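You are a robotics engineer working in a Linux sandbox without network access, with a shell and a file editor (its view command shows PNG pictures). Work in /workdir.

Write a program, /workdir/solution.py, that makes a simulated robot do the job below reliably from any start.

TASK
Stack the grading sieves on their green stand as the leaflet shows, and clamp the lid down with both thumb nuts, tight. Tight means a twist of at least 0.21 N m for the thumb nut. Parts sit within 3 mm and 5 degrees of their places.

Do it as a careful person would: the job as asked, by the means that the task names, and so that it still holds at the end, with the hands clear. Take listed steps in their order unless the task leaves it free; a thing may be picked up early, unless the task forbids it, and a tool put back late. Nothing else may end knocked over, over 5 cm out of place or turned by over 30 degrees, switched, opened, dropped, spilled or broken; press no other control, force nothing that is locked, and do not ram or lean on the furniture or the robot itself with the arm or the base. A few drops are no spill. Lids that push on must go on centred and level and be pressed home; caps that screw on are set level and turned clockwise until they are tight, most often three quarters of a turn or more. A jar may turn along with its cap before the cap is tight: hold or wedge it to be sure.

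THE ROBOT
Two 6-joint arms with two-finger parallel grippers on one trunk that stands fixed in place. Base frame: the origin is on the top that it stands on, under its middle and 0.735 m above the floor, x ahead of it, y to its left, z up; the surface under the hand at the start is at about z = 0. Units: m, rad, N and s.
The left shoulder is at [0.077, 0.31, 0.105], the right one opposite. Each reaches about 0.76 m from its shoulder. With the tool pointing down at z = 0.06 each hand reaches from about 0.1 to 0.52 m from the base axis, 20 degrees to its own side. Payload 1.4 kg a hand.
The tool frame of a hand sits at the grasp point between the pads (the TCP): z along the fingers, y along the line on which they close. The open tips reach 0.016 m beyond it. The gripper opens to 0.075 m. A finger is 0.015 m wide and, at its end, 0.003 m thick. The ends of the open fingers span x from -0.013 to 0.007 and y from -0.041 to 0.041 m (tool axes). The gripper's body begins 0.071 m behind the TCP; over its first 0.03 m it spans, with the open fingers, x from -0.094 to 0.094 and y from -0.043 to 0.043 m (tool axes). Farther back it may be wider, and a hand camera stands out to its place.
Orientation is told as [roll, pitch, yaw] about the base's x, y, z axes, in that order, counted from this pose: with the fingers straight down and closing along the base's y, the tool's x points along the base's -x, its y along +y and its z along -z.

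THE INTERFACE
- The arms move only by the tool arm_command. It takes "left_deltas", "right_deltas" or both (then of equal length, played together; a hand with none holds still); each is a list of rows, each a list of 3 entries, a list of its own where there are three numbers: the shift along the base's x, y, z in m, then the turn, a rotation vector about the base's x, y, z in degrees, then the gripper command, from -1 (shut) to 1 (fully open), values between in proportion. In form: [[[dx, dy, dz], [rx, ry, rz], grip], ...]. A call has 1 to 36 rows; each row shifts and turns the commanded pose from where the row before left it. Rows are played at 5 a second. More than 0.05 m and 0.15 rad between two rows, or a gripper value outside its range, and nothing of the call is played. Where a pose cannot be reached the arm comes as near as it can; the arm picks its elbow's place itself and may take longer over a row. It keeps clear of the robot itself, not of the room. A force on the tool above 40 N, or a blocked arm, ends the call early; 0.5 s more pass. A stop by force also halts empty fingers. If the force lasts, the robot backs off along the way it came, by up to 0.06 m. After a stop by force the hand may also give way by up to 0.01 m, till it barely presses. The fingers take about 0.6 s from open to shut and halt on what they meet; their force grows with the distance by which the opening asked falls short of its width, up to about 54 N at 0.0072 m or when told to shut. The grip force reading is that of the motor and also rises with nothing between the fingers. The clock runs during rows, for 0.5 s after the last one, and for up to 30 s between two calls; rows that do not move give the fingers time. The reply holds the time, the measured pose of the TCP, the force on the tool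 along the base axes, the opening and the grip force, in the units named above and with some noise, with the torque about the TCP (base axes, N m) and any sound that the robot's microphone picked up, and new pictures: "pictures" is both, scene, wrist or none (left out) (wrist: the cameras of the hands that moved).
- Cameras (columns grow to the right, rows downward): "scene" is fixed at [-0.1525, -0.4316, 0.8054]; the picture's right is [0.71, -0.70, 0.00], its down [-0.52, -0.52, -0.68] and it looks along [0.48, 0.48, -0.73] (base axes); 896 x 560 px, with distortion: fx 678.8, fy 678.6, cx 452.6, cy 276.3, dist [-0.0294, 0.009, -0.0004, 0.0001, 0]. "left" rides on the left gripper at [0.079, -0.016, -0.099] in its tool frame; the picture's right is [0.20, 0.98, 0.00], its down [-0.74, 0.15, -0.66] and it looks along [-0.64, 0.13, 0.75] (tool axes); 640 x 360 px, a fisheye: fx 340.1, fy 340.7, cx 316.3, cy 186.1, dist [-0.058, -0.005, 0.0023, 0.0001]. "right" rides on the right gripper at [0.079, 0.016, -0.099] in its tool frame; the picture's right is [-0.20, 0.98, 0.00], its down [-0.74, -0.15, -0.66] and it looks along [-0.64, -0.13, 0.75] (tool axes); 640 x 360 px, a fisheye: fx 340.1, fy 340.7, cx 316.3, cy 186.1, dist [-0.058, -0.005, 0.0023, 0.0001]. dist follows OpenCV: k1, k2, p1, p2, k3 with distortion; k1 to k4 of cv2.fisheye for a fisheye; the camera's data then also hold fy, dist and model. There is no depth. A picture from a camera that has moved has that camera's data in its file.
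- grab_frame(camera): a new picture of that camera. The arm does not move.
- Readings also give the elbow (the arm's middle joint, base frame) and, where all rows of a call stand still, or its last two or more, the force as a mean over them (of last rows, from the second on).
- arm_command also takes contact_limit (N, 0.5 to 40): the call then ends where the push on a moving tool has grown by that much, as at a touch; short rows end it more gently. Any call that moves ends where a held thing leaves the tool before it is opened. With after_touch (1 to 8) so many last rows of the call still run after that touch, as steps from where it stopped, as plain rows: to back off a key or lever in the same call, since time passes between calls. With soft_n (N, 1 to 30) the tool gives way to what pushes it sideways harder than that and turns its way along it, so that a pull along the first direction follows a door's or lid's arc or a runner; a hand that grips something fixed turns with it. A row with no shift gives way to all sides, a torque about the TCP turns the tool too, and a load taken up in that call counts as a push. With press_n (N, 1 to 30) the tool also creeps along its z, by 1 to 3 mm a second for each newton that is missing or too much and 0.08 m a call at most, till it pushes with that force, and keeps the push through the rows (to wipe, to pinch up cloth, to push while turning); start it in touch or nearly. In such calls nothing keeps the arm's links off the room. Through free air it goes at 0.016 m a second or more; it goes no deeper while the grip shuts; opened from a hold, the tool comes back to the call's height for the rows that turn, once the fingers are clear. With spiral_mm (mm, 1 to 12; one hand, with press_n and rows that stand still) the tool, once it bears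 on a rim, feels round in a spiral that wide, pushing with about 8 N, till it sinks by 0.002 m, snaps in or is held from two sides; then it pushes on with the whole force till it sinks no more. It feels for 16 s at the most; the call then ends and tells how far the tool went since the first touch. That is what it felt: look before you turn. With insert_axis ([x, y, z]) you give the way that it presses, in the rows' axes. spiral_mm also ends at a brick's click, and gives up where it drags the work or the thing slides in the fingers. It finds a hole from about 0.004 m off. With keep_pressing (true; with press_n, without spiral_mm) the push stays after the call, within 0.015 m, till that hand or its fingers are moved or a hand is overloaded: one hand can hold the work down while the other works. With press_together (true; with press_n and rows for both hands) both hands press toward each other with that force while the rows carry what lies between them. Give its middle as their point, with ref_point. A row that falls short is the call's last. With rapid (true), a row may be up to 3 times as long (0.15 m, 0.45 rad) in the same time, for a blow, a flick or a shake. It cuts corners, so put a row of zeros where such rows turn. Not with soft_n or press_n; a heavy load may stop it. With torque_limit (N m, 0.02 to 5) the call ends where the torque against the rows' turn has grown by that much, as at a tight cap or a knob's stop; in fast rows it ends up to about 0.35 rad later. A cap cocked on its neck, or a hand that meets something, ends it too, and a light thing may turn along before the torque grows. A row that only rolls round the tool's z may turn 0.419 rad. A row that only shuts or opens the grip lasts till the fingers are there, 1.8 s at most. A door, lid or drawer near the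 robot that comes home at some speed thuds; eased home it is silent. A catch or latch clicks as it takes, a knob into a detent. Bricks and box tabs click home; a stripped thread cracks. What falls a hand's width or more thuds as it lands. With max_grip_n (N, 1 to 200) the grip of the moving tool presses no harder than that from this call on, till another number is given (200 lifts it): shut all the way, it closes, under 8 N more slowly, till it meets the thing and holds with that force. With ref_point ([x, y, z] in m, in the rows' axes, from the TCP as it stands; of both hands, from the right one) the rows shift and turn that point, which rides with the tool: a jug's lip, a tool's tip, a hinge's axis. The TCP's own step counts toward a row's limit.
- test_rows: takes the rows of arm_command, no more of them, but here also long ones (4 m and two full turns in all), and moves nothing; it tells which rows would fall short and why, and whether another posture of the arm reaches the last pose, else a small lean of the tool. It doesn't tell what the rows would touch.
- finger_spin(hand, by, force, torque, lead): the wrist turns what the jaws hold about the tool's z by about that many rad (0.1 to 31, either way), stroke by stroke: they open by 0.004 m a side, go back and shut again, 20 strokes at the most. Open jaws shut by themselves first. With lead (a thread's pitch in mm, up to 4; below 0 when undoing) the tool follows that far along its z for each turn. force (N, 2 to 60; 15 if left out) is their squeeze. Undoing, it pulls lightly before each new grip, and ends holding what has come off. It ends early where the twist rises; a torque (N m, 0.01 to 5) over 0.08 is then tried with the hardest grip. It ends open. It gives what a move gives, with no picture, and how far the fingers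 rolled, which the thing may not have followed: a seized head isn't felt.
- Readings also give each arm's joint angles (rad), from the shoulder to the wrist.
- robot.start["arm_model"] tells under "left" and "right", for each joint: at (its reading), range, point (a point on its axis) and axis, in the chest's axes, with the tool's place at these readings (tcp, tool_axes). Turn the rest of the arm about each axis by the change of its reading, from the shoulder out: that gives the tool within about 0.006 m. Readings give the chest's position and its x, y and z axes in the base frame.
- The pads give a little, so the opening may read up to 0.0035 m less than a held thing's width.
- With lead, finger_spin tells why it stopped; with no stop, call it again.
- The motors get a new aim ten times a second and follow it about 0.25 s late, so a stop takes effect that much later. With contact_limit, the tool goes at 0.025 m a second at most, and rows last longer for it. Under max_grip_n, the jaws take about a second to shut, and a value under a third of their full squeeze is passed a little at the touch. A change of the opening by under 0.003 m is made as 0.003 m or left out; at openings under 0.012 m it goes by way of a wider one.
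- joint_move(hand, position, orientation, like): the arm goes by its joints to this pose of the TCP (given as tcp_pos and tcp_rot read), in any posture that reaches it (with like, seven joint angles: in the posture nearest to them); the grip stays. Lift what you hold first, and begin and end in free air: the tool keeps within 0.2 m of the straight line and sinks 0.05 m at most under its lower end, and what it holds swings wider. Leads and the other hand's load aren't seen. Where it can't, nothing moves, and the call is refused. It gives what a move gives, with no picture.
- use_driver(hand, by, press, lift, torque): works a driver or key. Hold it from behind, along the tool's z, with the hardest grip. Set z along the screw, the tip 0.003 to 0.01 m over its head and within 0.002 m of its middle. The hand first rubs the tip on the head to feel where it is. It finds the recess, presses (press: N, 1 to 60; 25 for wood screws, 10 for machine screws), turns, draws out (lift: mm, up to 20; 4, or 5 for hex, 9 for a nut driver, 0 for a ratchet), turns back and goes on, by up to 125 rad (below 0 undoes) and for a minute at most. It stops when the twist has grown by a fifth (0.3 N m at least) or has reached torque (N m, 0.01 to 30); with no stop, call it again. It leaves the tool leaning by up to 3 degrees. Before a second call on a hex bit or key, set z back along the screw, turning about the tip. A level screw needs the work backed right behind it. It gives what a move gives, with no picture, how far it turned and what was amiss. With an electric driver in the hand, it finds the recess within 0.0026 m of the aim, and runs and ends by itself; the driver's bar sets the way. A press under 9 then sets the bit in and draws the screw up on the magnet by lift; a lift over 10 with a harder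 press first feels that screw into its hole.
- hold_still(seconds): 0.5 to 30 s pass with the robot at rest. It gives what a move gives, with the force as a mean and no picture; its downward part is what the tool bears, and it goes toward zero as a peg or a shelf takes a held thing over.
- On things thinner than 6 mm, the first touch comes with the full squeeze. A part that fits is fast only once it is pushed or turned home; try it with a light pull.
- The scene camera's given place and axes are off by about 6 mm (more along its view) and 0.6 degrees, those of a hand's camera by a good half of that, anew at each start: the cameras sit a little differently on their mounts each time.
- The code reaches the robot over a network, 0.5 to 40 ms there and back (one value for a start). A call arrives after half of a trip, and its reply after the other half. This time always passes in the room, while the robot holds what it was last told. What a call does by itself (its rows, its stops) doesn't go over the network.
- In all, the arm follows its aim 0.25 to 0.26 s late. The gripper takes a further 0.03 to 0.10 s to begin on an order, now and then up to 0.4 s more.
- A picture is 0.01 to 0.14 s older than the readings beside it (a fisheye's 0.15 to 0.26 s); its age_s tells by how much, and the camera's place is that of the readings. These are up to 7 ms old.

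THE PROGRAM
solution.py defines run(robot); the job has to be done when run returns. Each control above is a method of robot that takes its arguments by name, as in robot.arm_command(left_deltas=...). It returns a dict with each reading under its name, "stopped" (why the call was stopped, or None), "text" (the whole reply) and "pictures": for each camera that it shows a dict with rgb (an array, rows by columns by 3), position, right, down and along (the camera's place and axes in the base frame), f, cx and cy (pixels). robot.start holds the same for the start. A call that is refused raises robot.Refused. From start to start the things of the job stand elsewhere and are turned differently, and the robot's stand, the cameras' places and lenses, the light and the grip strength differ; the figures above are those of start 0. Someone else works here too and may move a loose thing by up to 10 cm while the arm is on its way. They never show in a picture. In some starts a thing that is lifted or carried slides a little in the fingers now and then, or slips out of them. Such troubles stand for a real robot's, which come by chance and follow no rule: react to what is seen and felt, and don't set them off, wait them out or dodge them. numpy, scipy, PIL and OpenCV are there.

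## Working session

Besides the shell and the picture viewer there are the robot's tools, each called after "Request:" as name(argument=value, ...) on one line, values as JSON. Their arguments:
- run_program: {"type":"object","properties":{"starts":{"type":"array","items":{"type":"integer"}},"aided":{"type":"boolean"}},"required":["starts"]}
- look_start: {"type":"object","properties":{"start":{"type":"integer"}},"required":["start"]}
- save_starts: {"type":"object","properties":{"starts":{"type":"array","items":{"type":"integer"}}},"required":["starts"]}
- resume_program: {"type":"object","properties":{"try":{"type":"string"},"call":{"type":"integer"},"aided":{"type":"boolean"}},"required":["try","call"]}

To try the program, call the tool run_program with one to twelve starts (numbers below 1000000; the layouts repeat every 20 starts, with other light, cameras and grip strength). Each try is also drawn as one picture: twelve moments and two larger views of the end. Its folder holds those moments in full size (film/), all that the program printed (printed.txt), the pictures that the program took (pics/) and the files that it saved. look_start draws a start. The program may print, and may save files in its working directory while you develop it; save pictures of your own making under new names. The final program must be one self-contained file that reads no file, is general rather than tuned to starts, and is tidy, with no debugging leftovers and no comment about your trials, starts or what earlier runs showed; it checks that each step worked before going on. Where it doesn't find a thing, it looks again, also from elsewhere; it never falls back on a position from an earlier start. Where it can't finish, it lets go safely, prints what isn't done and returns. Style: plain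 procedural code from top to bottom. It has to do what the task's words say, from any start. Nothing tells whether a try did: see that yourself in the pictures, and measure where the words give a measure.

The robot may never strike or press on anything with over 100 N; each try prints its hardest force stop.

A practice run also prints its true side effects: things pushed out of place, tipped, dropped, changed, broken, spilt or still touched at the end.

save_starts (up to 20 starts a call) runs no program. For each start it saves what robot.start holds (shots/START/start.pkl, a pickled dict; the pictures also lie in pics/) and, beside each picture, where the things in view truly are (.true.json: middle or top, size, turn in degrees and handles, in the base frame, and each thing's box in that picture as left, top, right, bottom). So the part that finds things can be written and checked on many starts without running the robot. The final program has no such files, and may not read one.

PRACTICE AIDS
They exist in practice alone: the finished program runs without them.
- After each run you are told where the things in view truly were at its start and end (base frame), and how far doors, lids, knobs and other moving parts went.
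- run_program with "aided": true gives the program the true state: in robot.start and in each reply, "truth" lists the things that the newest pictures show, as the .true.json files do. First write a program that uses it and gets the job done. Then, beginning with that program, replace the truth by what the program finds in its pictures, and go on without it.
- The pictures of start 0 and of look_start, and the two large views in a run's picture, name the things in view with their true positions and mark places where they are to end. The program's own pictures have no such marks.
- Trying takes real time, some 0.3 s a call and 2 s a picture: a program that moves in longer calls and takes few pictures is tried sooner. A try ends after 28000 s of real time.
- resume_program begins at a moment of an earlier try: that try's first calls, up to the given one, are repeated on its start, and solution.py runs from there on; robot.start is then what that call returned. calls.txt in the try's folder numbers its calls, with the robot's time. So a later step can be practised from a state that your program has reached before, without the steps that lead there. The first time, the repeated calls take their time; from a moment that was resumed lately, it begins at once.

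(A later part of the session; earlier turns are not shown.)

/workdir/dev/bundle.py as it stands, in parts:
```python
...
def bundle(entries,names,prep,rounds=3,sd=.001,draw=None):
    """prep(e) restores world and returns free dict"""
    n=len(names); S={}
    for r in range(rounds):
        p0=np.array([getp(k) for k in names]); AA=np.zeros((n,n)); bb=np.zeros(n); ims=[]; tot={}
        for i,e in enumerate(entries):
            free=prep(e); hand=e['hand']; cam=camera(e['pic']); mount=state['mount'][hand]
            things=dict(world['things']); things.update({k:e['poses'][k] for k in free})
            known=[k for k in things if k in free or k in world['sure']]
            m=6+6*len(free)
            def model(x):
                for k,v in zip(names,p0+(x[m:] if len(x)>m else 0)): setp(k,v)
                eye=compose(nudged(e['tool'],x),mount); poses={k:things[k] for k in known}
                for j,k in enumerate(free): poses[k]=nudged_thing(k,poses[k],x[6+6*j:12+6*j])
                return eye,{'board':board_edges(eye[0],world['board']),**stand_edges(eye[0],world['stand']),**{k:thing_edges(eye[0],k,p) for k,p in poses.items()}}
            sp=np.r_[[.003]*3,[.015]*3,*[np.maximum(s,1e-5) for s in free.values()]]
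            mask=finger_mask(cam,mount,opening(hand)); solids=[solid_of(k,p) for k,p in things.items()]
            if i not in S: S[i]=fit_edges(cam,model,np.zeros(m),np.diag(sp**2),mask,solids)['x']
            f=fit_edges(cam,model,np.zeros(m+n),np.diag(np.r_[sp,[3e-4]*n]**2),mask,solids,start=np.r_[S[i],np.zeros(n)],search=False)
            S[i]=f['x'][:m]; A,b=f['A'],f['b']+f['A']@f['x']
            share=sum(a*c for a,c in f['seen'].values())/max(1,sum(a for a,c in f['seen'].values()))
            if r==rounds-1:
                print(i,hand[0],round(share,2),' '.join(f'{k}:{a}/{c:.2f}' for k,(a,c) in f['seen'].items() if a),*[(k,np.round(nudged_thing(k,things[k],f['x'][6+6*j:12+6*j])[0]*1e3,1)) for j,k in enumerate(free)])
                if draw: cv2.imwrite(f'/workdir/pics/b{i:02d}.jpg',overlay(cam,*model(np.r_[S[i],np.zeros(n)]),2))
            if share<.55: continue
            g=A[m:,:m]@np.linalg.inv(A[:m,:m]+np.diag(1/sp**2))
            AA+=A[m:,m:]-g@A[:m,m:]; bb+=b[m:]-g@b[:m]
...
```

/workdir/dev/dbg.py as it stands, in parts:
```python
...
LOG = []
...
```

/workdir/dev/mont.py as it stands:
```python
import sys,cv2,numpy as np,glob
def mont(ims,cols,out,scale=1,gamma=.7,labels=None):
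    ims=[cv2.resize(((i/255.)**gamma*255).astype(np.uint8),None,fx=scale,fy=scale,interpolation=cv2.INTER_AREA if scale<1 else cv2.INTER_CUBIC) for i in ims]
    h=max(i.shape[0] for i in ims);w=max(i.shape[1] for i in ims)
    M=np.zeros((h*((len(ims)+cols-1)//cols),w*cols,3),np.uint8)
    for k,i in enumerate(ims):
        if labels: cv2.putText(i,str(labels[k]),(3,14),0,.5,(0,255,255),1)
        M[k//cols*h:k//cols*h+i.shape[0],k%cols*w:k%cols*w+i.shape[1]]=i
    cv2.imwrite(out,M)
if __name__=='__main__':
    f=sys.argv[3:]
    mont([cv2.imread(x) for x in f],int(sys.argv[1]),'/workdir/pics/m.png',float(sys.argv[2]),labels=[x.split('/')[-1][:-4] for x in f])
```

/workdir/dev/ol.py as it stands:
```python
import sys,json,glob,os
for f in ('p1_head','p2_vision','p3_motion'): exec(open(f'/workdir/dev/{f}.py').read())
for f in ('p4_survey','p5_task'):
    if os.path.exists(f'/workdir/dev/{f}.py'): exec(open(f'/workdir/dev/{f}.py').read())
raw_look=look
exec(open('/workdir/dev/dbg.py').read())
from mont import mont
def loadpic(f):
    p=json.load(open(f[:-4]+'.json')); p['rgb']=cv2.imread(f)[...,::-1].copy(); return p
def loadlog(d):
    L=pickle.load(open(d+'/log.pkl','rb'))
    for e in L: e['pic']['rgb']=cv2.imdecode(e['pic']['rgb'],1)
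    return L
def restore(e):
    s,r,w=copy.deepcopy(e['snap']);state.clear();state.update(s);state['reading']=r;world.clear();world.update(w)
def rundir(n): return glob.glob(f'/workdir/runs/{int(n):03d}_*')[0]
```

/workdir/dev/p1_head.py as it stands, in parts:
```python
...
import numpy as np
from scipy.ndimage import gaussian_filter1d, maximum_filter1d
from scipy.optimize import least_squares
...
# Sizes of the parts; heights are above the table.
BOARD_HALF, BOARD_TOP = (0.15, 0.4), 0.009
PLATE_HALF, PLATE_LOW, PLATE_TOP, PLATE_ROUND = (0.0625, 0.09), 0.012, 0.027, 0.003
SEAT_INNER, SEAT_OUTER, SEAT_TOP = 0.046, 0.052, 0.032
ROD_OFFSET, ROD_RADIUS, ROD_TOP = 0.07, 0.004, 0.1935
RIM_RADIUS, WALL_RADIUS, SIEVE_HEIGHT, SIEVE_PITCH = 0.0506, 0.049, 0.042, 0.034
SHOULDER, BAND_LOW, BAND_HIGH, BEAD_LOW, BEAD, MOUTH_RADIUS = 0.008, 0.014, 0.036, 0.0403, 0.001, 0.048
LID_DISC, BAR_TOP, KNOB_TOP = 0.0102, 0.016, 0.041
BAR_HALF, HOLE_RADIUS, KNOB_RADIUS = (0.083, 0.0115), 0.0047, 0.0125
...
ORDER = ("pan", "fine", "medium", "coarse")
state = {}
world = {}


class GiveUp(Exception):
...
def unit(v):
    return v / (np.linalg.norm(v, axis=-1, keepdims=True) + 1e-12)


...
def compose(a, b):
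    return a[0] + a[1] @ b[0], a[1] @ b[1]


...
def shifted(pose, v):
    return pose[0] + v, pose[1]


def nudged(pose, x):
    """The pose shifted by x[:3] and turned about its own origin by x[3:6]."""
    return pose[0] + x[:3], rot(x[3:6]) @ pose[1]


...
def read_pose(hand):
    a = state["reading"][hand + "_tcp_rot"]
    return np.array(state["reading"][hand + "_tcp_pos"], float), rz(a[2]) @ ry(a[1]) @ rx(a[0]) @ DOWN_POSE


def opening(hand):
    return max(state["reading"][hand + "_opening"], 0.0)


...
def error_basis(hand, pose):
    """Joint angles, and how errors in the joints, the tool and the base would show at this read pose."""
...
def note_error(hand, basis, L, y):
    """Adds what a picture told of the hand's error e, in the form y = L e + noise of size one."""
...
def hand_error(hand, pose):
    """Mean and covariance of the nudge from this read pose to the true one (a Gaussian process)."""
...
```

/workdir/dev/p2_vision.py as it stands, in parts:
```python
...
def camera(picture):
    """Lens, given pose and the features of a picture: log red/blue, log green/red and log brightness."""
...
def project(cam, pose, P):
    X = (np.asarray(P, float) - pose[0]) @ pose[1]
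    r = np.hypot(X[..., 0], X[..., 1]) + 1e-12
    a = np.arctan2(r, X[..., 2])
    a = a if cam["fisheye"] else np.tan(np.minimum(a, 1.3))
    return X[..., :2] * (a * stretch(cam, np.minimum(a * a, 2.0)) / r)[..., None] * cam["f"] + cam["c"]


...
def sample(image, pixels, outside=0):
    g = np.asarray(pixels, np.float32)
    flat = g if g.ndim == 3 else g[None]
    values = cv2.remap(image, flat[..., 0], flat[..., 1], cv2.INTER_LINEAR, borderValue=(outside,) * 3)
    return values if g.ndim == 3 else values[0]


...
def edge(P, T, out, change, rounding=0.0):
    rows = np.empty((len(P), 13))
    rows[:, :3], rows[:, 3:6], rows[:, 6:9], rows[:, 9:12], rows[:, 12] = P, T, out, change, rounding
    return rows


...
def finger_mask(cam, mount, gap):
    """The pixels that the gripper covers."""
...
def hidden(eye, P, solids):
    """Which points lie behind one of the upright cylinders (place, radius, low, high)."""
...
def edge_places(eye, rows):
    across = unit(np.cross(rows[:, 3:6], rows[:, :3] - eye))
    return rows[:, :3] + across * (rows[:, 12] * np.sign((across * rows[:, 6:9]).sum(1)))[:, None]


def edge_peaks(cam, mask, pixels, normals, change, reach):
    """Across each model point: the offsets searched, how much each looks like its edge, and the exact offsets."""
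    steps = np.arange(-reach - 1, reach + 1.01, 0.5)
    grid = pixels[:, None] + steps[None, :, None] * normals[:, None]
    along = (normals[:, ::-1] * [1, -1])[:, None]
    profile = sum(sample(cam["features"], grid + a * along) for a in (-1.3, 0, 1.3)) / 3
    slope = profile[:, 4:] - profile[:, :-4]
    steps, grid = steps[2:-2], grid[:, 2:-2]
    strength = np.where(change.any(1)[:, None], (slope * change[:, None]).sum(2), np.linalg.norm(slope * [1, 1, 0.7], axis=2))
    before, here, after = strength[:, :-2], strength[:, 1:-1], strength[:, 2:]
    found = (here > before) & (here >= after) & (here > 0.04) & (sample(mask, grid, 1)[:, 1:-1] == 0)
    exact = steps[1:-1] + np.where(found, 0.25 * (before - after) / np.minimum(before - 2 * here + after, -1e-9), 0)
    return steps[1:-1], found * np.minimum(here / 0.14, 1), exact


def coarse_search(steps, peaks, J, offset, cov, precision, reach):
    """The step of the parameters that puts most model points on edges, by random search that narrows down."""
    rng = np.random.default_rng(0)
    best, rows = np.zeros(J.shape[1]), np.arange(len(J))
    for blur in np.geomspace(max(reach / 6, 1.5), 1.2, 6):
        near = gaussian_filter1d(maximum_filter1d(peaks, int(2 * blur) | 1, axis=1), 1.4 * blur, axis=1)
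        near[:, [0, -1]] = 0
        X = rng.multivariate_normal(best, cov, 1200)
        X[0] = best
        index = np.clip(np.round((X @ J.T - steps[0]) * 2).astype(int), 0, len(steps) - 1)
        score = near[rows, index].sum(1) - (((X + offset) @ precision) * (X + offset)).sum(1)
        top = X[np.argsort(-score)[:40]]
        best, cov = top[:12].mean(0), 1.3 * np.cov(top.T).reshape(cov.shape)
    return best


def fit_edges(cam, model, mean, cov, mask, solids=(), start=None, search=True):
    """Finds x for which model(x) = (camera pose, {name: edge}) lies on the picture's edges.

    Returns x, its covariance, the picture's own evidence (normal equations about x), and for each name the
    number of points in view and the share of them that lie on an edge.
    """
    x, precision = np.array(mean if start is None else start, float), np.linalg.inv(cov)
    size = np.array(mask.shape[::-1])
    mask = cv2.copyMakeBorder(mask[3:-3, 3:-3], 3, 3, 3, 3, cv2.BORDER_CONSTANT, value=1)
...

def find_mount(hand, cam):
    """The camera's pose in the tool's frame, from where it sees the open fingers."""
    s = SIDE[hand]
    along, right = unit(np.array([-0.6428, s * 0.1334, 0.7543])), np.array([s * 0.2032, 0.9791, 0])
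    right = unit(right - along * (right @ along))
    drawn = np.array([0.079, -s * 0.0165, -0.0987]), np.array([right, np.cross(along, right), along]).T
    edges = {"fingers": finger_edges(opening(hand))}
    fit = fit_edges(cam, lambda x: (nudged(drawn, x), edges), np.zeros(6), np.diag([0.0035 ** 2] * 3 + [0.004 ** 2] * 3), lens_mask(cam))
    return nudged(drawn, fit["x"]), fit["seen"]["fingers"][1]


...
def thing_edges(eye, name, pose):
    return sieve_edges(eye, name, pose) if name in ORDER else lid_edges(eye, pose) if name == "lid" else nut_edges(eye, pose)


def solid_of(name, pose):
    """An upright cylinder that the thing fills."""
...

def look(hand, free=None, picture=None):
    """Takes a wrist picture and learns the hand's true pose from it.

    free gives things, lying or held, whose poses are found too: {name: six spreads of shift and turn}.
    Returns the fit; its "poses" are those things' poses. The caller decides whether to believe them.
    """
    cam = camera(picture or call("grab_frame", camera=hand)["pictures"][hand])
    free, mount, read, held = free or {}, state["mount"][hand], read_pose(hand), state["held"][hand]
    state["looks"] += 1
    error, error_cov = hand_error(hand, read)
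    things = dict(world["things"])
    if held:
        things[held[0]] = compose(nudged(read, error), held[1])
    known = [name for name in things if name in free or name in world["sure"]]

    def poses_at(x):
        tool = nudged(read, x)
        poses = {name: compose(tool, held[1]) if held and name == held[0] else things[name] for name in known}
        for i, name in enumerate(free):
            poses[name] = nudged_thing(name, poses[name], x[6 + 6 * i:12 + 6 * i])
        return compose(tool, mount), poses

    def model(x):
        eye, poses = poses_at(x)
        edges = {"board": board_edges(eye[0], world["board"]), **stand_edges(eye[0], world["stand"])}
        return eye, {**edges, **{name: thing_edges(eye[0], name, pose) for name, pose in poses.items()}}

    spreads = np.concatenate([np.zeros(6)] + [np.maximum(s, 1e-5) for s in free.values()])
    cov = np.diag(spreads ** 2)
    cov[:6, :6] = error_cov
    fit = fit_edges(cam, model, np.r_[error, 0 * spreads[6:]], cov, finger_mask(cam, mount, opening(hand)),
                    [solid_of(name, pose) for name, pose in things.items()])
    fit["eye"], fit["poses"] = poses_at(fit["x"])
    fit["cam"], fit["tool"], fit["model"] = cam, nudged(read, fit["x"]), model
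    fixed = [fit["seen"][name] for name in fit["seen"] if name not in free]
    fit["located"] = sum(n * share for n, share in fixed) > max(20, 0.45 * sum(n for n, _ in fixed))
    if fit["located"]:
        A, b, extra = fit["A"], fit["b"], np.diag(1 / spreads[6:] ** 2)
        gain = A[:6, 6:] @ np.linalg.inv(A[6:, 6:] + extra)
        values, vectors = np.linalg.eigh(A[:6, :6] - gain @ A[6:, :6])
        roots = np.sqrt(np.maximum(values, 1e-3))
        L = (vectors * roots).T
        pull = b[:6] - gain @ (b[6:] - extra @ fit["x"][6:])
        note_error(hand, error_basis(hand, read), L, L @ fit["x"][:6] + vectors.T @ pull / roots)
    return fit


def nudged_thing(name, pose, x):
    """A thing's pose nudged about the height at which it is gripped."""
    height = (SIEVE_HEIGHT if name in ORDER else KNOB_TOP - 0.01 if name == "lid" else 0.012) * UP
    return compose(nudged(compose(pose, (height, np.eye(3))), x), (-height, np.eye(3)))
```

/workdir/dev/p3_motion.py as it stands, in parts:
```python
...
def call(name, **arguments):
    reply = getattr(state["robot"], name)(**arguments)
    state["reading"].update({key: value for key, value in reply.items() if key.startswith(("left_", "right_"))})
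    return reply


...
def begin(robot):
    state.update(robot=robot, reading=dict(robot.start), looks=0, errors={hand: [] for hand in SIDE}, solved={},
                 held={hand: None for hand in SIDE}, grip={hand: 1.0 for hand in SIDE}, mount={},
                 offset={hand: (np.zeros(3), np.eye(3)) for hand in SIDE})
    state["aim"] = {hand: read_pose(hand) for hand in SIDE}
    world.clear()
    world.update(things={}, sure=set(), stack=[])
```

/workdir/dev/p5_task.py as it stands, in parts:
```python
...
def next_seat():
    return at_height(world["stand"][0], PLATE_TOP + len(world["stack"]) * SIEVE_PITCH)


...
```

View /workdir/pics/m.png

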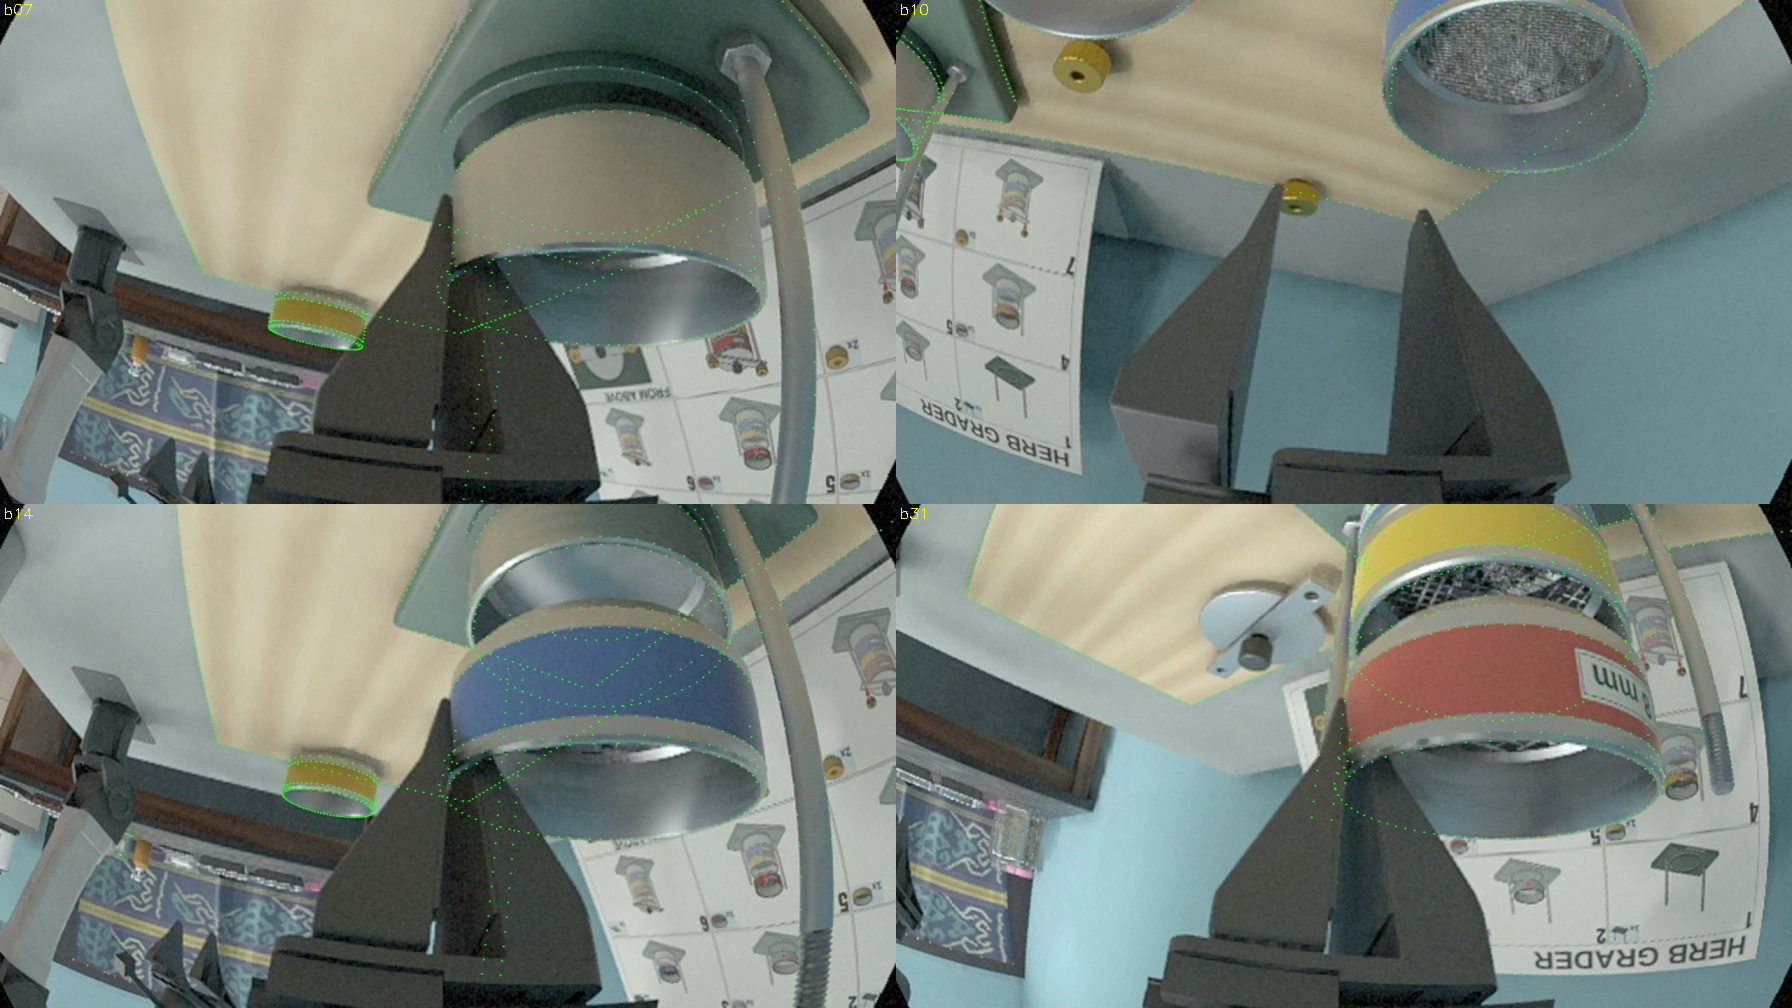

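```bash
cd /workdir/dev; cat > t10.py <<'E'
exec(open('/workdir/dev/bundle.py').read())
L=loadlog(rundir(7))
FIN={'pan':(.392,.096),'fine':(.393,.096),'medium':(.393,.096),'coarse':(.393,.097)}
START={'pan':(.281,-.074),'fine':(.303,.426),'medium':(.337,-.286),'coarse':(.281,.266)}
SDX=SDY=BDX=BDY=0.
_se,_be=stand_edges,board_edges
def stand_edges(eye,pose): return _se(eye,shifted(pose,np.array([SDX,SDY,0])))
def board_edges(eye,pose): return _be(eye,shifted(pose,np.array([BDX,BDY,0])))
def prep(e):
    restore(e); free={}
    for k in ORDER:
        if k in world['stack']: world['things'][k]=(np.r_[FIN[k],.027+.034*ORDER.index(k)],np.eye(3))
        elif k in world['things']: world['things'][k]=(np.r_[START[k],.009],np.eye(3))
        if k in world['things']: world['sure'].add(k)
    h=state['held'][e['hand']]
    if h: free[h[0]]=[.003,.003,.003,.04,.04,0]
    return free
PLATE_ROUND=.002; BEAD=.0018; MOUTH_RADIUS=.0472; SEAT_TOP=.0333; SEAT_OUTER=.0535; SEAT_INNER=.0473; PLATE_HALF=(.0615,.089); PLATE_TOP=.0265
bundle(L,['SDX','SDY','BDX','BDY','BOARD_HALF[0]','BOARD_HALF[1]','PLATE_HALF[0]','PLATE_HALF[1]','PLATE_LOW','PLATE_TOP','SEAT_INNER','SEAT_OUTER','SEAT_TOP','ROD_OFFSET','ROD_RADIUS','RIM_RADIUS','SIEVE_HEIGHT','SHOULDER','BAND_LOW','BAND_HIGH','BEAD_LOW','MOUTH_RADIUS'],prep,6,draw=True)
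E
python3 t10.py | grep -E "^(round|sd)"
```

```text
round 0 {'SDX': 0.31, 'SDY': -0.18, 'BDX': -0.06, 'BDY': -0.18, 'BOARD_HALF[0]': 149.93, 'BOARD_HALF[1]': 399.36, 'PLATE_HALF[0]': 61.25, 'PLATE_HALF[1]': 88.93, 'PLATE_LOW': 11.9, 'PLATE_TOP': 26.05, 'SEAT_INNER': 47.35, 'SEAT_OUTER': 53.79, 'SEAT_TOP': 32.94, 'ROD_OFFSET': 70.17, 'ROD_RADIUS': 3.83, 'RIM_RADIUS': 50.42, 'SIEVE_HEIGHT': 41.88, 'SHOULDER': 7.64, 'BAND_LOW': 13.85, 'BAND_HIGH': 36.36, 'BEAD_LOW': 40.63, 'MOUTH_RADIUS': 47.15}
round 1 {'SDX': 0.34, 'SDY': -0.21, 'BDX': -0.06, 'BDY': -0.2, 'BOARD_HALF[0]': 149.93, 'BOARD_HALF[1]': 399.26, 'PLATE_HALF[0]': 61.18, 'PLATE_HALF[1]': 88.85, 'PLATE_LOW': 11.92, 'PLATE_TOP': 26.06, 'SEAT_INNER': 47.39, 'SEAT_OUTER': 53.86, 'SEAT_TOP': 32.93, 'ROD_OFFSET': 70.2, 'ROD_RADIUS': 3.82, 'RIM_RADIUS': 50.41, 'SIEVE_HEIGHT': 41.9, 'SHOULDER': 7.6, 'BAND_LOW': 13.87, 'BAND_HIGH': 36.43, 'BEAD_LOW': 40.73, 'MOUTH_RADIUS': 47.13}
round 2 {'SDX': 0.34, 'SDY': -0.22, 'BDX': -0.05, 'BDY': -0.19, 'BOARD_HALF[0]': 149.95, 'BOARD_HALF[1]': 399.24, 'PLATE_HALF[0]': 61.16, 'PLATE_HALF[1]': 88.82, 'PLATE_LOW': 11.97, 'PLATE_TOP': 26.1, 'SEAT_INNER': 47.4, 'SEAT_OUTER': 53.89, 'SEAT_TOP': 32.96, 'ROD_OFFSET': 70.21, 'ROD_RADIUS': 3.81, 'RIM_RADIUS': 50.41, 'SIEVE_HEIGHT': 41.91, 'SHOULDER': 7.61, 'BAND_LOW': 13.89, 'BAND_HIGH': 36.46, 'BEAD_LOW': 40.76, 'MOUTH_RADIUS': 47.13}
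round 3 {'SDX': 0.34, 'SDY': -0.21, 'BDX': -0.05, 'BDY': -0.18, 'BOARD_HALF[0]': 149.96, 'BOARD_HALF[1]': 399.23, 'PLATE_HALF[0]': 61.15, 'PLATE_HALF[1]': 88.8, 'PLATE_LOW': 11.99, 'PLATE_TOP': 26.12, 'SEAT_INNER': 47.41, 'SEAT_OUTER': 53.89, 'SEAT_TOP': 32.97, 'ROD_OFFSET': 70.2, 'ROD_RADIUS': 3.82, 'RIM_RADIUS': 50.41, 'SIEVE_HEIGHT': 41.92, 'SHOULDER': 7.62, 'BAND_LOW': 13.9, 'BAND_HIGH': 36.47, 'BEAD_LOW': 40.78, 'MOUTH_RADIUS': 47.13}
round 4 {'SDX': 0.33, 'SDY': -0.22, 'BDX': -0.05, 'BDY': -0.18, 'BOARD_HALF[0]': 149.96, 'BOARD_HALF[1]': 399.23, 'PLATE_HALF[0]': 61.15, 'PLATE_HALF[1]': 88.79, 'PLATE_LOW': 11.99, 'PLATE_TOP': 26.13, 'SEAT_INNER': 47.41, 'SEAT_OUTER': 53.89, 'SEAT_TOP': 32.98, 'ROD_OFFSET': 70.21, 'ROD_RADIUS': 3.82, 'RIM_RADIUS': 50.41, 'SIEVE_HEIGHT': 41.92, 'SHOULDER': 7.62, 'BAND_LOW': 13.91, 'BAND_HIGH': 36.49, 'BEAD_LOW': 40.79, 'MOUTH_RADIUS': 47.13}
round 5 {'SDX': 0.33, 'SDY': -0.22, 'BDX': -0.06, 'BDY': -0.17, 'BOARD_HALF[0]': 149.97, 'BOARD_HALF[1]': 399.23, 'PLATE_HALF[0]': 61.15, 'PLATE_HALF[1]': 88.79, 'PLATE_LOW': 12.0, 'PLATE_TOP': 26.13, 'SEAT_INNER': 47.41, 'SEAT_OUTER': 53.89, 'SEAT_TOP': 32.98, 'ROD_OFFSET': 70.21, 'ROD_RADIUS': 3.81, 'RIM_RADIUS': 50.42, 'SIEVE_HEIGHT': 41.92, 'SHOULDER': 7.63, 'BAND_LOW': 13.92, 'BAND_HIGH': 36.5, 'BEAD_LOW': 40.8, 'MOUTH_RADIUS': 47.13}
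sd [0.08 0.05 0.14 0.18 0.13 0.21 0.1  0.09 0.16 0.15 0.46 0.14 0.18 0.05 0.02 0.03 0.12 0.12 0.12 0.12 0.12 0.05]
```

```bash
cd /workdir/dev; python3 - <<'E'
s=open('p1_head.py').read()
a=s.index('BOARD_HALF, BOARD_TOP'); b=s.index('LID_DISC, BAR_TOP')
s=s[:a]+'''BOARD_HALF, BOARD_TOP = (0.15, 0.3995), 0.009
PLATE_HALF, PLATE_LOW, PLATE_TOP, PLATE_ROUND = (0.0612, 0.0888), 0.012, 0.0262, 0.002
SEAT_INNER, SEAT_OUTER, SEAT_FLOOR, SEAT_TOP = 0.0474, 0.0539, 0.027, 0.033
ROD_OFFSET, ROD_RADIUS, ROD_TOP = 0.0701, 0.0038, 0.1935
RIM_RADIUS, WALL_RADIUS, MOUTH_RADIUS, SIEVE_HEIGHT, SIEVE_PITCH = 0.0504, 0.049, 0.0471, 0.042, 0.034
SHOULDER, BAND_LOW, BAND_HIGH, BEAD_LOW, BEAD = 0.0077, 0.014, 0.0365, 0.0408, 0.0018
'''+s[b:]
open('p1_head.py','w').write(s)
s=open('p5_task.py').read()
s=s.replace("PLATE_TOP + len","SEAT_FLOOR + len")
open('p5_task.py','w').write(s)
s=open('p2_vision.py').read()
a=s.index('def fit_edges'); b=s.index('def find_mount')
s=s[:a]+'''def fit_edges(cam, model, mean, cov, mask, solids=(), start=None, spread=None):
    """Finds x for which model(x) = (camera pose, {name: edge}) lies on the picture's edges.

    mean and cov tell what is known beforehand; the search begins at start and covers spread.
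    Returns x, its covariance, the picture's own evidence (normal equations about x), and for each name the
    number of points in view and the share of them that lie on an edge.
    """
    x, precision = np.array(mean if start is None else start, float), np.linalg.inv(cov)
    spread = cov if spread is None else spread
    size = np.array(mask.shape[::-1])
    mask = cv2.copyMakeBorder(mask[3:-3, 3:-3], 3, 3, 3, 3, cv2.BORDER_CONSTANT, value=1)

    def pixels_at(x):
        pose, edges = model(x)
        return project(cam, pose, edge_places(pose[0], np.vstack(list(edges.values()))))

    for share in (1.0, 0.1, 0.0, 0.0):
        pose, edges = model(x)
        rows = np.vstack(list(edges.values()))
        names = np.concatenate([[name] * len(e) for name, e in edges.items()])
        P = edge_places(pose[0], rows)
        u = project(cam, pose, P)
        normals = unit(project(cam, pose, P + 1e-4 * rows[:, 3:6]) - u)[:, ::-1] * [1, -1]
        normals *= np.sign(((project(cam, pose, P + 1e-4 * rows[:, 6:9]) - u) * normals).sum(1))[:, None]
        J = np.stack([((pixels_at(x + 1e-6 * e) - u) * normals).sum(1) / 1e-6 for e in np.eye(len(x))], 1)
        keep = (u > 2).all(1) & (u < size - 3).all(1) & ((P - pose[0]) @ pose[1][:, 2] > 0) & (np.abs(J).max(1) < 3e4)
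        keep &= ~hidden(pose[0], P, solids) & thinned(u)
        if share == 0:
            keep &= sample(mask, u, 1) == 0
        if keep.sum() < 8:
            return {"x": x, "cov": cov, "A": 0 * cov, "b": 0 * x, "seen": {name: (0, 0.0) for name in edges}}
        u, normals, J, rows, names = u[keep], normals[keep], J[keep], rows[keep], names[keep]
        reach = int(np.clip(3 * np.percentile(np.sqrt(share * ((J @ spread) * J).sum(1)), 90), 5, 70))
        steps, peaks, exact = edge_peaks(cam, mask, u, normals, rows[:, 9:12], reach)
        step = coarse_search(steps, peaks, J, x - mean, share * spread, precision, reach) if reach > 5 else 0 * x
        for width in (2.5, 2, 1.5, 1.2, 1, 1):
            misses = exact - (J @ step)[:, None]
            pick = np.arange(len(u)), (peaks * np.exp(-0.5 * (misses / (1.3 * width)) ** 2)).argmax(1)
            miss = misses[pick]
            weight = 0.7 * peaks[pick] / (1 + (miss / width) ** 2) ** 2
            A, b = (J * weight[:, None]).T @ J, (J * weight[:, None]).T @ miss
            last = np.linalg.solve(A + precision, b - precision @ (x + step - mean))
            step = step + last
        x = x + step
    hit = (peaks[pick] > 0) & (np.abs(miss) < 1.5)
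    seen = {name: (int((names == name).sum()), float(hit[names == name].sum() / max((names == name).sum(), 1))) for name in edges}
    return {"x": x, "cov": np.linalg.inv(A + precision), "A": A, "b": b - A @ last, "seen": seen}


def agreement(fit, names):
    """The number of these edges' points that were confirmed, and their share of those in view."""
    hits = sum(fit["seen"][name][0] * fit["seen"][name][1] for name in names)
    return hits, hits / max(sum(fit["seen"][name][0] for name in names), 1)


def best_fit(names, *arguments, start, spread):
    """Fits as fit_edges does, and searches again more widely while the named edges agree badly."""
    fits = []
    for scale in (1, 0.4, 3, 6):
        fits.append(fit_edges(*arguments, start=start, spread=spread * scale))
        if agreement(fits[-1], names)[1] > 0.75:
            break
    return max(fits, key=lambda fit: agreement(fit, names)[0])


'''+s[b:]
s=s.replace('''def edge_peaks(''','''def thinned(pixels):
    """Picks points so that they lie some pixels apart."""
    run = np.cumsum(np.linalg.norm(np.diff(pixels, axis=0, prepend=pixels[:1]), axis=1)) // 2.5
    return np.diff(run, prepend=-1) > 0


def edge_peaks(''')
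s=s.replace("""    rng = np.random.default_rng(0)
    best, rows = np.zeros(J.shape[1]), np.arange(len(J))""","""    best, rows = np.zeros(J.shape[1]), np.arange(len(J))""").replace("X = rng.multivariate_normal(best, cov, 1200)","X = chance.multivariate_normal(best, cov, 1200)")
a=s.index('def look('); b=s.index('def nudged_thing')
s=s[:a]+'''def look(hand, free=None, picture=None):
    """Takes a wrist picture and learns the hand's true pose from it.

    free gives things, lying or held, whose poses are found too: {name: six spreads of shift and turn}.
    Returns the fit; its "poses" are those things' poses. The caller decides whether to believe them.
    """
    cam = camera(picture or call("grab_frame", camera=hand)["pictures"][hand])
    free, mount, read, held = free or {}, state["mount"][hand], read_pose(hand), state["held"][hand]
    state["looks"] += 1
    error, error_cov = hand_error(hand, read)
    things = dict(world["things"])
    if held:
        things[held[0]] = compose(nudged(read, error), held[1])
    fixed = [name for name in world["stack"] if name not in free]

    def poses_at(x):
        tool = nudged(read, x)
        poses = {name: things[name] for name in fixed}
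        for name, nudge in zip(free, x[6:].reshape(-1, 6)):
            poses[name] = nudged_thing(name, compose(tool, held[1]) if held and name == held[0] else things[name], nudge)
        return compose(tool, mount), poses

    def model(x):
        eye, poses = poses_at(x)
        edges = {"board": board_edges(eye[0], world["board"]), **stand_edges(eye[0], world["stand"])}
        return eye, {**edges, **{name: thing_edges(eye[0], name, pose) for name, pose in poses.items()}}

    marks = ["board", "plate", "seat", "rods"] + fixed
    cover = finger_mask(cam, mount, opening(hand)), [solid_of(name, pose) for name, pose in things.items()]
    fit = best_fit(marks, cam, model, error, error_cov, *cover, start=error, spread=2 * error_cov)
    loose = np.diag(np.maximum(np.ravel(list(free.values())), 1e-5) ** 2)
    if free:
        rest = np.zeros(len(loose))
        start, near = (fit["x"], fit["cov"]) if agreement(fit, marks)[1] > 0.5 else (error, error_cov)
        fit = best_fit(free, cam, model, np.r_[error, rest], block_diag(error_cov, loose), *cover,
                       start=np.r_[start, rest], spread=block_diag(near, loose))
    fit["eye"], fit["poses"] = poses_at(fit["x"])
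    fit["cam"], fit["tool"], fit["model"] = cam, nudged(read, fit["x"]), model
    hits, share = agreement(fit, marks)
    fit["located"] = hits > 20 and share > 0.55
    if fit["located"]:
        A, b, extra = fit["A"], fit["b"], np.linalg.inv(loose)
        gain = A[:6, 6:] @ np.linalg.inv(A[6:, 6:] + extra)
        values, vectors = np.linalg.eigh(A[:6, :6] - gain @ A[6:, :6])
        roots = np.sqrt(np.maximum(values, 1e-3))
        L = (vectors * roots).T
        pull = b[:6] - gain @ (b[6:] - extra @ fit["x"][6:])
        note_error(hand, error_basis(hand, read), L, L @ fit["x"][:6] + vectors.T @ pull / roots)
    return fit


'''+s[b:]
open('p2_vision.py','w').write(s)
s=open('p1_head.py').read()
s=s.replace("from scipy.ndimage","from scipy.linalg import block_diag\nfrom scipy.ndimage").replace("world = {}\n","world = {}\nchance = np.random.default_rng(0)\n")
open('p1_head.py','w').write(s)
s=open('p3_motion.py').read()
s=s.replace("    rng = np.random.default_rng(0)\n","").replace("rng.","chance.").replace("world.update(things={}, sure=set(), stack=[])","world.update(things={}, stack=[])")
open('p3_motion.py','w').write(s)
s=open('bundle.py').read()
s=s.replace("k in world['sure']","k in world.get('sure',world['stack'])").replace("start=np.r_[S[i],np.zeros(n)],search=False)","start=np.r_[S[i],np.zeros(n)],spread=np.eye(m+n)*1e-12)")
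open('bundle.py','w').write(s)
E
cat > replay.py <<'E'
exec(open('/workdir/dev/ol.py').read())
os.chdir('/workdir/pics')
L=loadlog(rundir(sys.argv[1]))
idx=list(map(int,sys.argv[2:])) or range(len(L))
for i in idx:
    e=L[i]; restore(e); state.setdefault('offset',{})
    if int(sys.argv[1])==7:
        for n,k in enumerate(world['stack']): world['things'][k]=(np.array([.3925,.096,.027+.034*n]),np.eye(3))
    LOG[:]=[0]*i; t=time.time()
    look(e['hand'],e['free'],e['pic'],**e.get('kw',{}))
E
time python3 replay.py 7 | cut -c1-250
```

```text
   look0 c1 r ok d [-2.3  9.7  3. ] [ 2.  -3.2 -2.6] sd [0.7 0.6 0.6] board:101/0.93 plate:78/1.00 seat:19/1.00 rods:14/1.00
   look1 c3 l ok d [ 2.2  1.9 -3.8] [ 0.7  1.9 -4. ] sd [0.6 0.4 0.6] board:124/0.99 plate:86/0.92 seat:30/0.97 rods:46/0.93
   look2 c5 l ok d [11.3 10.2 -7.5] [ 2.4 -1.1 -0.3] sd [0.4 0.5 0.3] board:58/0.88 plate:32/0.94 rods:15/0.93 pan:96/0.91 | pan [281.2 -73.7   9. ] tilt 0.0
   look3 c12 l ok d [-0.3  0.9 -3.7] [ 0.  -0.1 -0.2] sd [0.2 0.3 0.2] board:45/0.80 plate:17/1.00 pan:97/0.85 | pan [280.5 -73.1   9. ] tilt 0.0
   look4 c14 l ok d [-2.5  0.3 -1.6] [ 0.1  0.1 -0.1] sd [0.3 0.4 0.4] board:42/0.95 plate:29/1.00 rods:1/1.00 pan:81/0.83 | pan [278.7 -70.5  54.3] tilt 2.8
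   look5 c15 l ok d [ 2.8 -3.2  0.9] [-0.1 -0.4 -0.3] sd [0.3 0.3 0.5] board:64/0.84 plate:42/0.83 seat:22/1.00 rods:28/0.89 pan:81/0.88 | pan [286.   94.5  57.2] tilt 1.3
   look6 c16 l ok d [-4.   0.9  3.2] [-0.3 -0.3 -0.1] sd [0.3 0.1 0.2] board:56/0.96 plate:47/0.94 seat:20/1.00 rods:36/1.00 pan:82/0.87 | pan [380.7 101.7  60.1] tilt 0.8
   look7 c22 l ok d [ 1.9  1.3 -0.3] [-0.1 -0.3  0.2] sd [0.2 0.1 0.2] board:57/0.96 plate:53/0.79 seat:20/1.00 rods:30/1.00 pan:87/0.82 | pan [391.9 100.1  39.8] tilt 0.3
   look8 c32 l ok d [1.  0.3 0.9] [-0.1  0.   0. ] sd [0.1 0.1 0.2] board:58/0.95 plate:57/0.81 seat:20/0.45 rods:26/0.96 pan:87/0.87 | pan [389.6  97.1  27.5] tilt 0.2
   look9 c34 l ok d [ 1.3 -0.7 -1.5] [0.1 0.2 0.1] sd [0.2 0.1 0.2] board:68/0.93 plate:45/0.91 seat:20/0.95 rods:34/1.00 pan:108/0.87 | pan [391.2  96.2  26.8] tilt 0.3
   look10 c36 l ok d [ 6.2 -4.8  3.5] [-0.2 -0.8 -0.9] sd [0.8 0.6 0.2] board:55/0.91 plate:35/0.49 seat:7/0.57 rods:21/0.95 pan:33/0.70 fine:99/0.82 | fine [302.6 426.4   9. ] tilt 0.0
   look11 c39 l ok d [-0.9  1.7 -2.4] [-0.3  0.  -0. ] sd [1.1 0.6 0.1] board:44/0.75 plate:14/0.79 fine:134/0.94 | fine [303.1 425.4   9. ] tilt 0.0
   look12 c41 l ok d [-0.7 -0.9 -1.3] [-0.1  0.1 -0. ] sd [0.8 0.6 0.3] board:44/0.93 plate:36/0.75 seat:7/0.29 rods:13/0.23 pan:15/0.73 fine:118/0.87 | fine [299.6 423.6  55.8] tilt 1.5
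   look13 c42 l ok d [0.5 0.3 4.3] [-0.2 -0.2 -0.2] sd [0.3 0.3 0.4] board:49/0.98 plate:30/0.77 seat:16/0.88 rods:51/0.88 pan:71/0.83 fine:117/0.88 | fine [285.9  97.3  97.8] tilt 1.8
   look14 c43 l ok d [ 0.5 -0.2  0.1] [ 0.2  0.4 -0.2] sd [0.2 0.1 0.3] board:57/0.93 plate:37/0.86 seat:5/0.40 rods:41/0.95 pan:71/0.87 fine:117/0.85 | fine [388.6  98.7  89.8] tilt 1.4
   look15 c48 l ok d [ 2.1 -0.8 -0.2] [ 0.1  0.2 -0.1] sd [0.2 0.1 0.2] board:58/0.97 plate:37/0.89 seat:7/0.86 rods:39/0.97 pan:65/0.60 fine:118/0.86 | fine [392.7  96.1  74.5] tilt 0.0
   look16 c58 l ok d [ 0.9 -0.7  0.6] [ 0.   0.3 -0.1] sd [0.2 0.1 0.2] board:57/0.96 plate:43/0.91 seat:15/0.93 rods:38/1.00 pan:74/0.42 fine:118/0.92 | fine [391.4  96.8  62. ] tilt 0.3
   look17 c60 l ok d [ 2.3 -0.  -2.1] [0.1 0.  0.1] sd [0.3 0.2 0.3] board:60/0.93 plate:35/0.83 seat:1/1.00 rods:39/0.95 pan:15/0.47 fine:138/0.83 | fine [391.8  97.4  61.8] tilt 0.8
   look18 c62 r ok d [-0.8 -8.9  3.2] [-2.2 -1.  -0.3] sd [0.6 0.6 0.3] board:91/0.92 plate:47/0.96 seat:19/0.63 rods:30/0.97 pan:27/0.70 fine:62/0.84 medium:106/0.90 | medium [ 337.7 -285.4    9. ] tilt 0.0
   look19 c65 r ok d [-1.4  1.5 -0.6] [ 0.3 -0.4  0.6] sd [0.3 0.3 0.1] board:67/0.87 plate:32/1.00 seat:10/0.80 pan:17/0.82 fine:26/0.85 medium:135/0.86 | medium [ 336.8 -286.1    9. ] tilt 0.0
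   look20 c67 r ok d [-0.6  1.8 -1.3] [-0.  -0.1  0.4] sd [0.4 0.3 0.5] board:84/0.95 plate:65/0.98 seat:20/0.65 rods:55/0.98 pan:34/0.74 fine:121/0.75 medium:109/0.85 | medium [ 331.9 -284.2   54.2] tilt 1.4
   look21 c68 r ok d [-6.   2.9  0.1] [ 0.4 -0.2 -0.1] sd [0.5 0.3 0.4] board:56/0.98 plate:48/0.85 seat:16/1.00 rods:56/0.84 pan:24/0.88 fine:55/0.85 medium:112/0.94 | medium [278.4  96.9 128.4] tilt 2.1
   look22 c69 r LOST d [ 2.7  5.6 -2.4] [ 0.4 -0.4  0.3] sd [0.7 0.3 0.7] board:64/0.36 plate:29/0.03 rods:34/0.32 fine:73/0.18 medium:81/0.91 | medium [388.1  95.4 113.5] tilt 5.3
   look23 c75 r ok d [ 1.2 -0.6 -4.5] [-0.4  0.4  0.1] sd [0.2 0.1 0.3] board:65/0.97 plate:27/0.81 rods:35/0.94 fine:86/0.81 medium:100/0.89 | medium [393.4  94.4 105.8] tilt 3.6
   look24 c82 r ok d [ 0.1 -0.8 -1.8] [-0.   0.1  0.1] sd [0.2 0.1 0.2] board:66/0.97 plate:29/0.86 rods:36/1.00 fine:89/0.87 medium:116/0.89 | medium [392.2  96.   97. ] tilt 1.5
   look25 c84 r LOST d [2.2 1.7 0.4] [0.2 0.  0.1] sd [0.4 0.1 0.9] board:66/0.35 plate:11/0.00 rods:37/0.89 fine:3/1.00 medium:114/0.89 | medium [391.6  95.2  90.6] tilt 0.8
   look26 c86 l ok d [1.1 2.9 0.3] [ 0.8 -0.4  0.5] sd [0.2 0.2 0.1] board:72/0.96 plate:88/0.78 seat:20/0.95 rods:66/0.94 pan:36/0.83 fine:60/0.92 medium:139/0.83 coarse:115/0.86 | coarse [280.7 265.6   9. ] tilt 0.0
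   look27 c91 l ok d [ 0.9 -2.5 -2.3] [ 0.3 -0.1 -0.1] sd [0.2 0.2 0.1] board:63/0.86 plate:71/0.73 seat:20/1.00 rods:30/1.00 pan:36/0.83 fine:52/0.92 medium:68/0.81 coarse:132/0.92 | coarse [280.6 265.8   9. ] tilt 0.0
   look28 c93 l ok d [ 0.  -3.5 -3.2] [ 0.2 -0.1 -0.2] sd [0.2 0.2 0.1] board:46/0.93 plate:91/0.78 seat:20/0.95 rods:73/0.93 pan:36/0.89 fine:60/0.90 medium:137/0.83 coarse:112/0.91 | coarse [279.1 263.7  56.9] tilt 1.4
   look29 c94 l ok d [-0.6  2.7 -1.5] [ 0.2 -0.1  0.5] sd [0.5 0.4 0.5] board:78/1.00 plate:62/0.84 seat:20/0.85 rods:51/0.80 pan:34/0.88 fine:42/0.52 medium:25/0.36 coarse:118/0.92 | coarse [282.1 100.3 167.4] tilt 0.7
   look30 c95 l ok d [-4.  -2.4  0.8] [-0.3 -0.2 -0.4] sd [0.2 0.1 0.3] board:80/0.93 plate:17/0.76 rods:64/0.86 pan:3/1.00 fine:14/0.07 medium:98/0.78 coarse:112/0.95 | coarse [384.8  94.  165.7] tilt 0.5
   look31 c98 l ok d [ 0.9  0.6 -0.9] [ 0.  -0.3 -0.1] sd [0.2 0.1 0.2] board:81/0.90 plate:21/0.71 rods:66/0.80 pan:8/0.62 fine:20/0.35 medium:101/0.83 coarse:118/0.89 | coarse [392.   97.4 146.5] tilt 0.6
   look32 c104 l ok d [ 0.1  0.3 -0.3] [-0.2 -0.2 -0.1] sd [0.2 0.1 0.2] board:82/0.88 plate:26/0.77 rods:67/0.81 pan:12/0.50 fine:35/0.60 medium:101/0.66 coarse:118/0.93 | coarse [392.6  96.8 130.3] tilt 1.3
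   look33 c106 l ok d [ 1.3  0.5 -1.1] [ 0.  -0.1  0.1] sd [0.3 0.2 0.5] board:77/0.91 plate:5/0.60 rods:70/0.84 medium:14/0.50 coarse:134/0.93 | coarse [392.8  97.2 129.9] tilt 0.5
real	0m7.570s
user	0m14.242s
sys	0m0.244s
```

```bash
cd /workdir/dev; python3 mont.py 2 1 ../pics/look02{2,3,5,4}.jpg; python3 - <<'E'
exec(open('/workdir/dev/ol.py').read())
L=loadlog(rundir(7))
for i in (21,22,23,24,25): print({k:v for k,v in L[i]['pic'].items() if k!='rgb'})
E
```

```text
{'position': array([ 0.1972, -0.004 ,  0.216 ]), 'right': array([-0.8673,  0.4819,  0.1245]), 'down': array([0.3053, 0.3176, 0.8978]), 'along': array([ 0.3931,  0.8166, -0.4227]), 'f': 340.1, 'cx': 316.3, 'cy': 186.1, 'fy': 340.7, 'dist': array([-0.058 , -0.005 ,  0.0023,  0.0001]), 'model': 'fisheye', 'age_s': 0.19}
{'position': array([ 0.3071, -0.0044,  0.2098]), 'right': array([-0.8633,  0.4831,  0.146 ]), 'down': array([0.3375, 0.3374, 0.8787]), 'along': array([ 0.3753,  0.808 , -0.4544]), 'f': 340.1, 'cx': 316.3, 'cy': 186.1, 'fy': 340.7, 'dist': array([-0.058 , -0.005 ,  0.0023,  0.0001]), 'model': 'fisheye', 'age_s': 0.188}
{'position': array([ 0.3099, -0.0044,  0.1981]), 'right': array([-0.8689,  0.4753,  0.1378]), 'down': array([0.3144, 0.315 , 0.8955]), 'along': array([ 0.3822,  0.8215, -0.4231]), 'f': 340.1, 'cx': 316.3, 'cy': 186.1, 'fy': 340.7, 'dist': array([-0.058 , -0.005 ,  0.0023,  0.0001]), 'model': 'fisheye', 'age_s': 0.209}
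{'position': array([ 0.3083, -0.0048,  0.1845]), 'right': array([-0.871 ,  0.4721,  0.1356]), 'down': array([0.3016, 0.2963, 0.9063]), 'along': array([ 0.3877,  0.8302, -0.4005]), 'f': 340.1, 'cx': 316.3, 'cy': 186.1, 'fy': 340.7, 'dist': array([-0.058 , -0.005 ,  0.0023,  0.0001]), 'model': 'fisheye', 'age_s': 0.203}
{'position': array([ 0.3092, -0.0028,  0.219 ]), 'right': array([-0.8737,  0.4683,  0.1313]), 'down': array([0.2868, 0.278 , 0.9168]), 'along': array([ 0.3928,  0.8387, -0.3772]), 'f': 340.1, 'cx': 316.3, 'cy': 186.1, 'fy': 340.7, 'dist': array([-0.058 , -0.005 ,  0.0023,  0.0001]), 'model': 'fisheye', 'age_s': 0.205}
```

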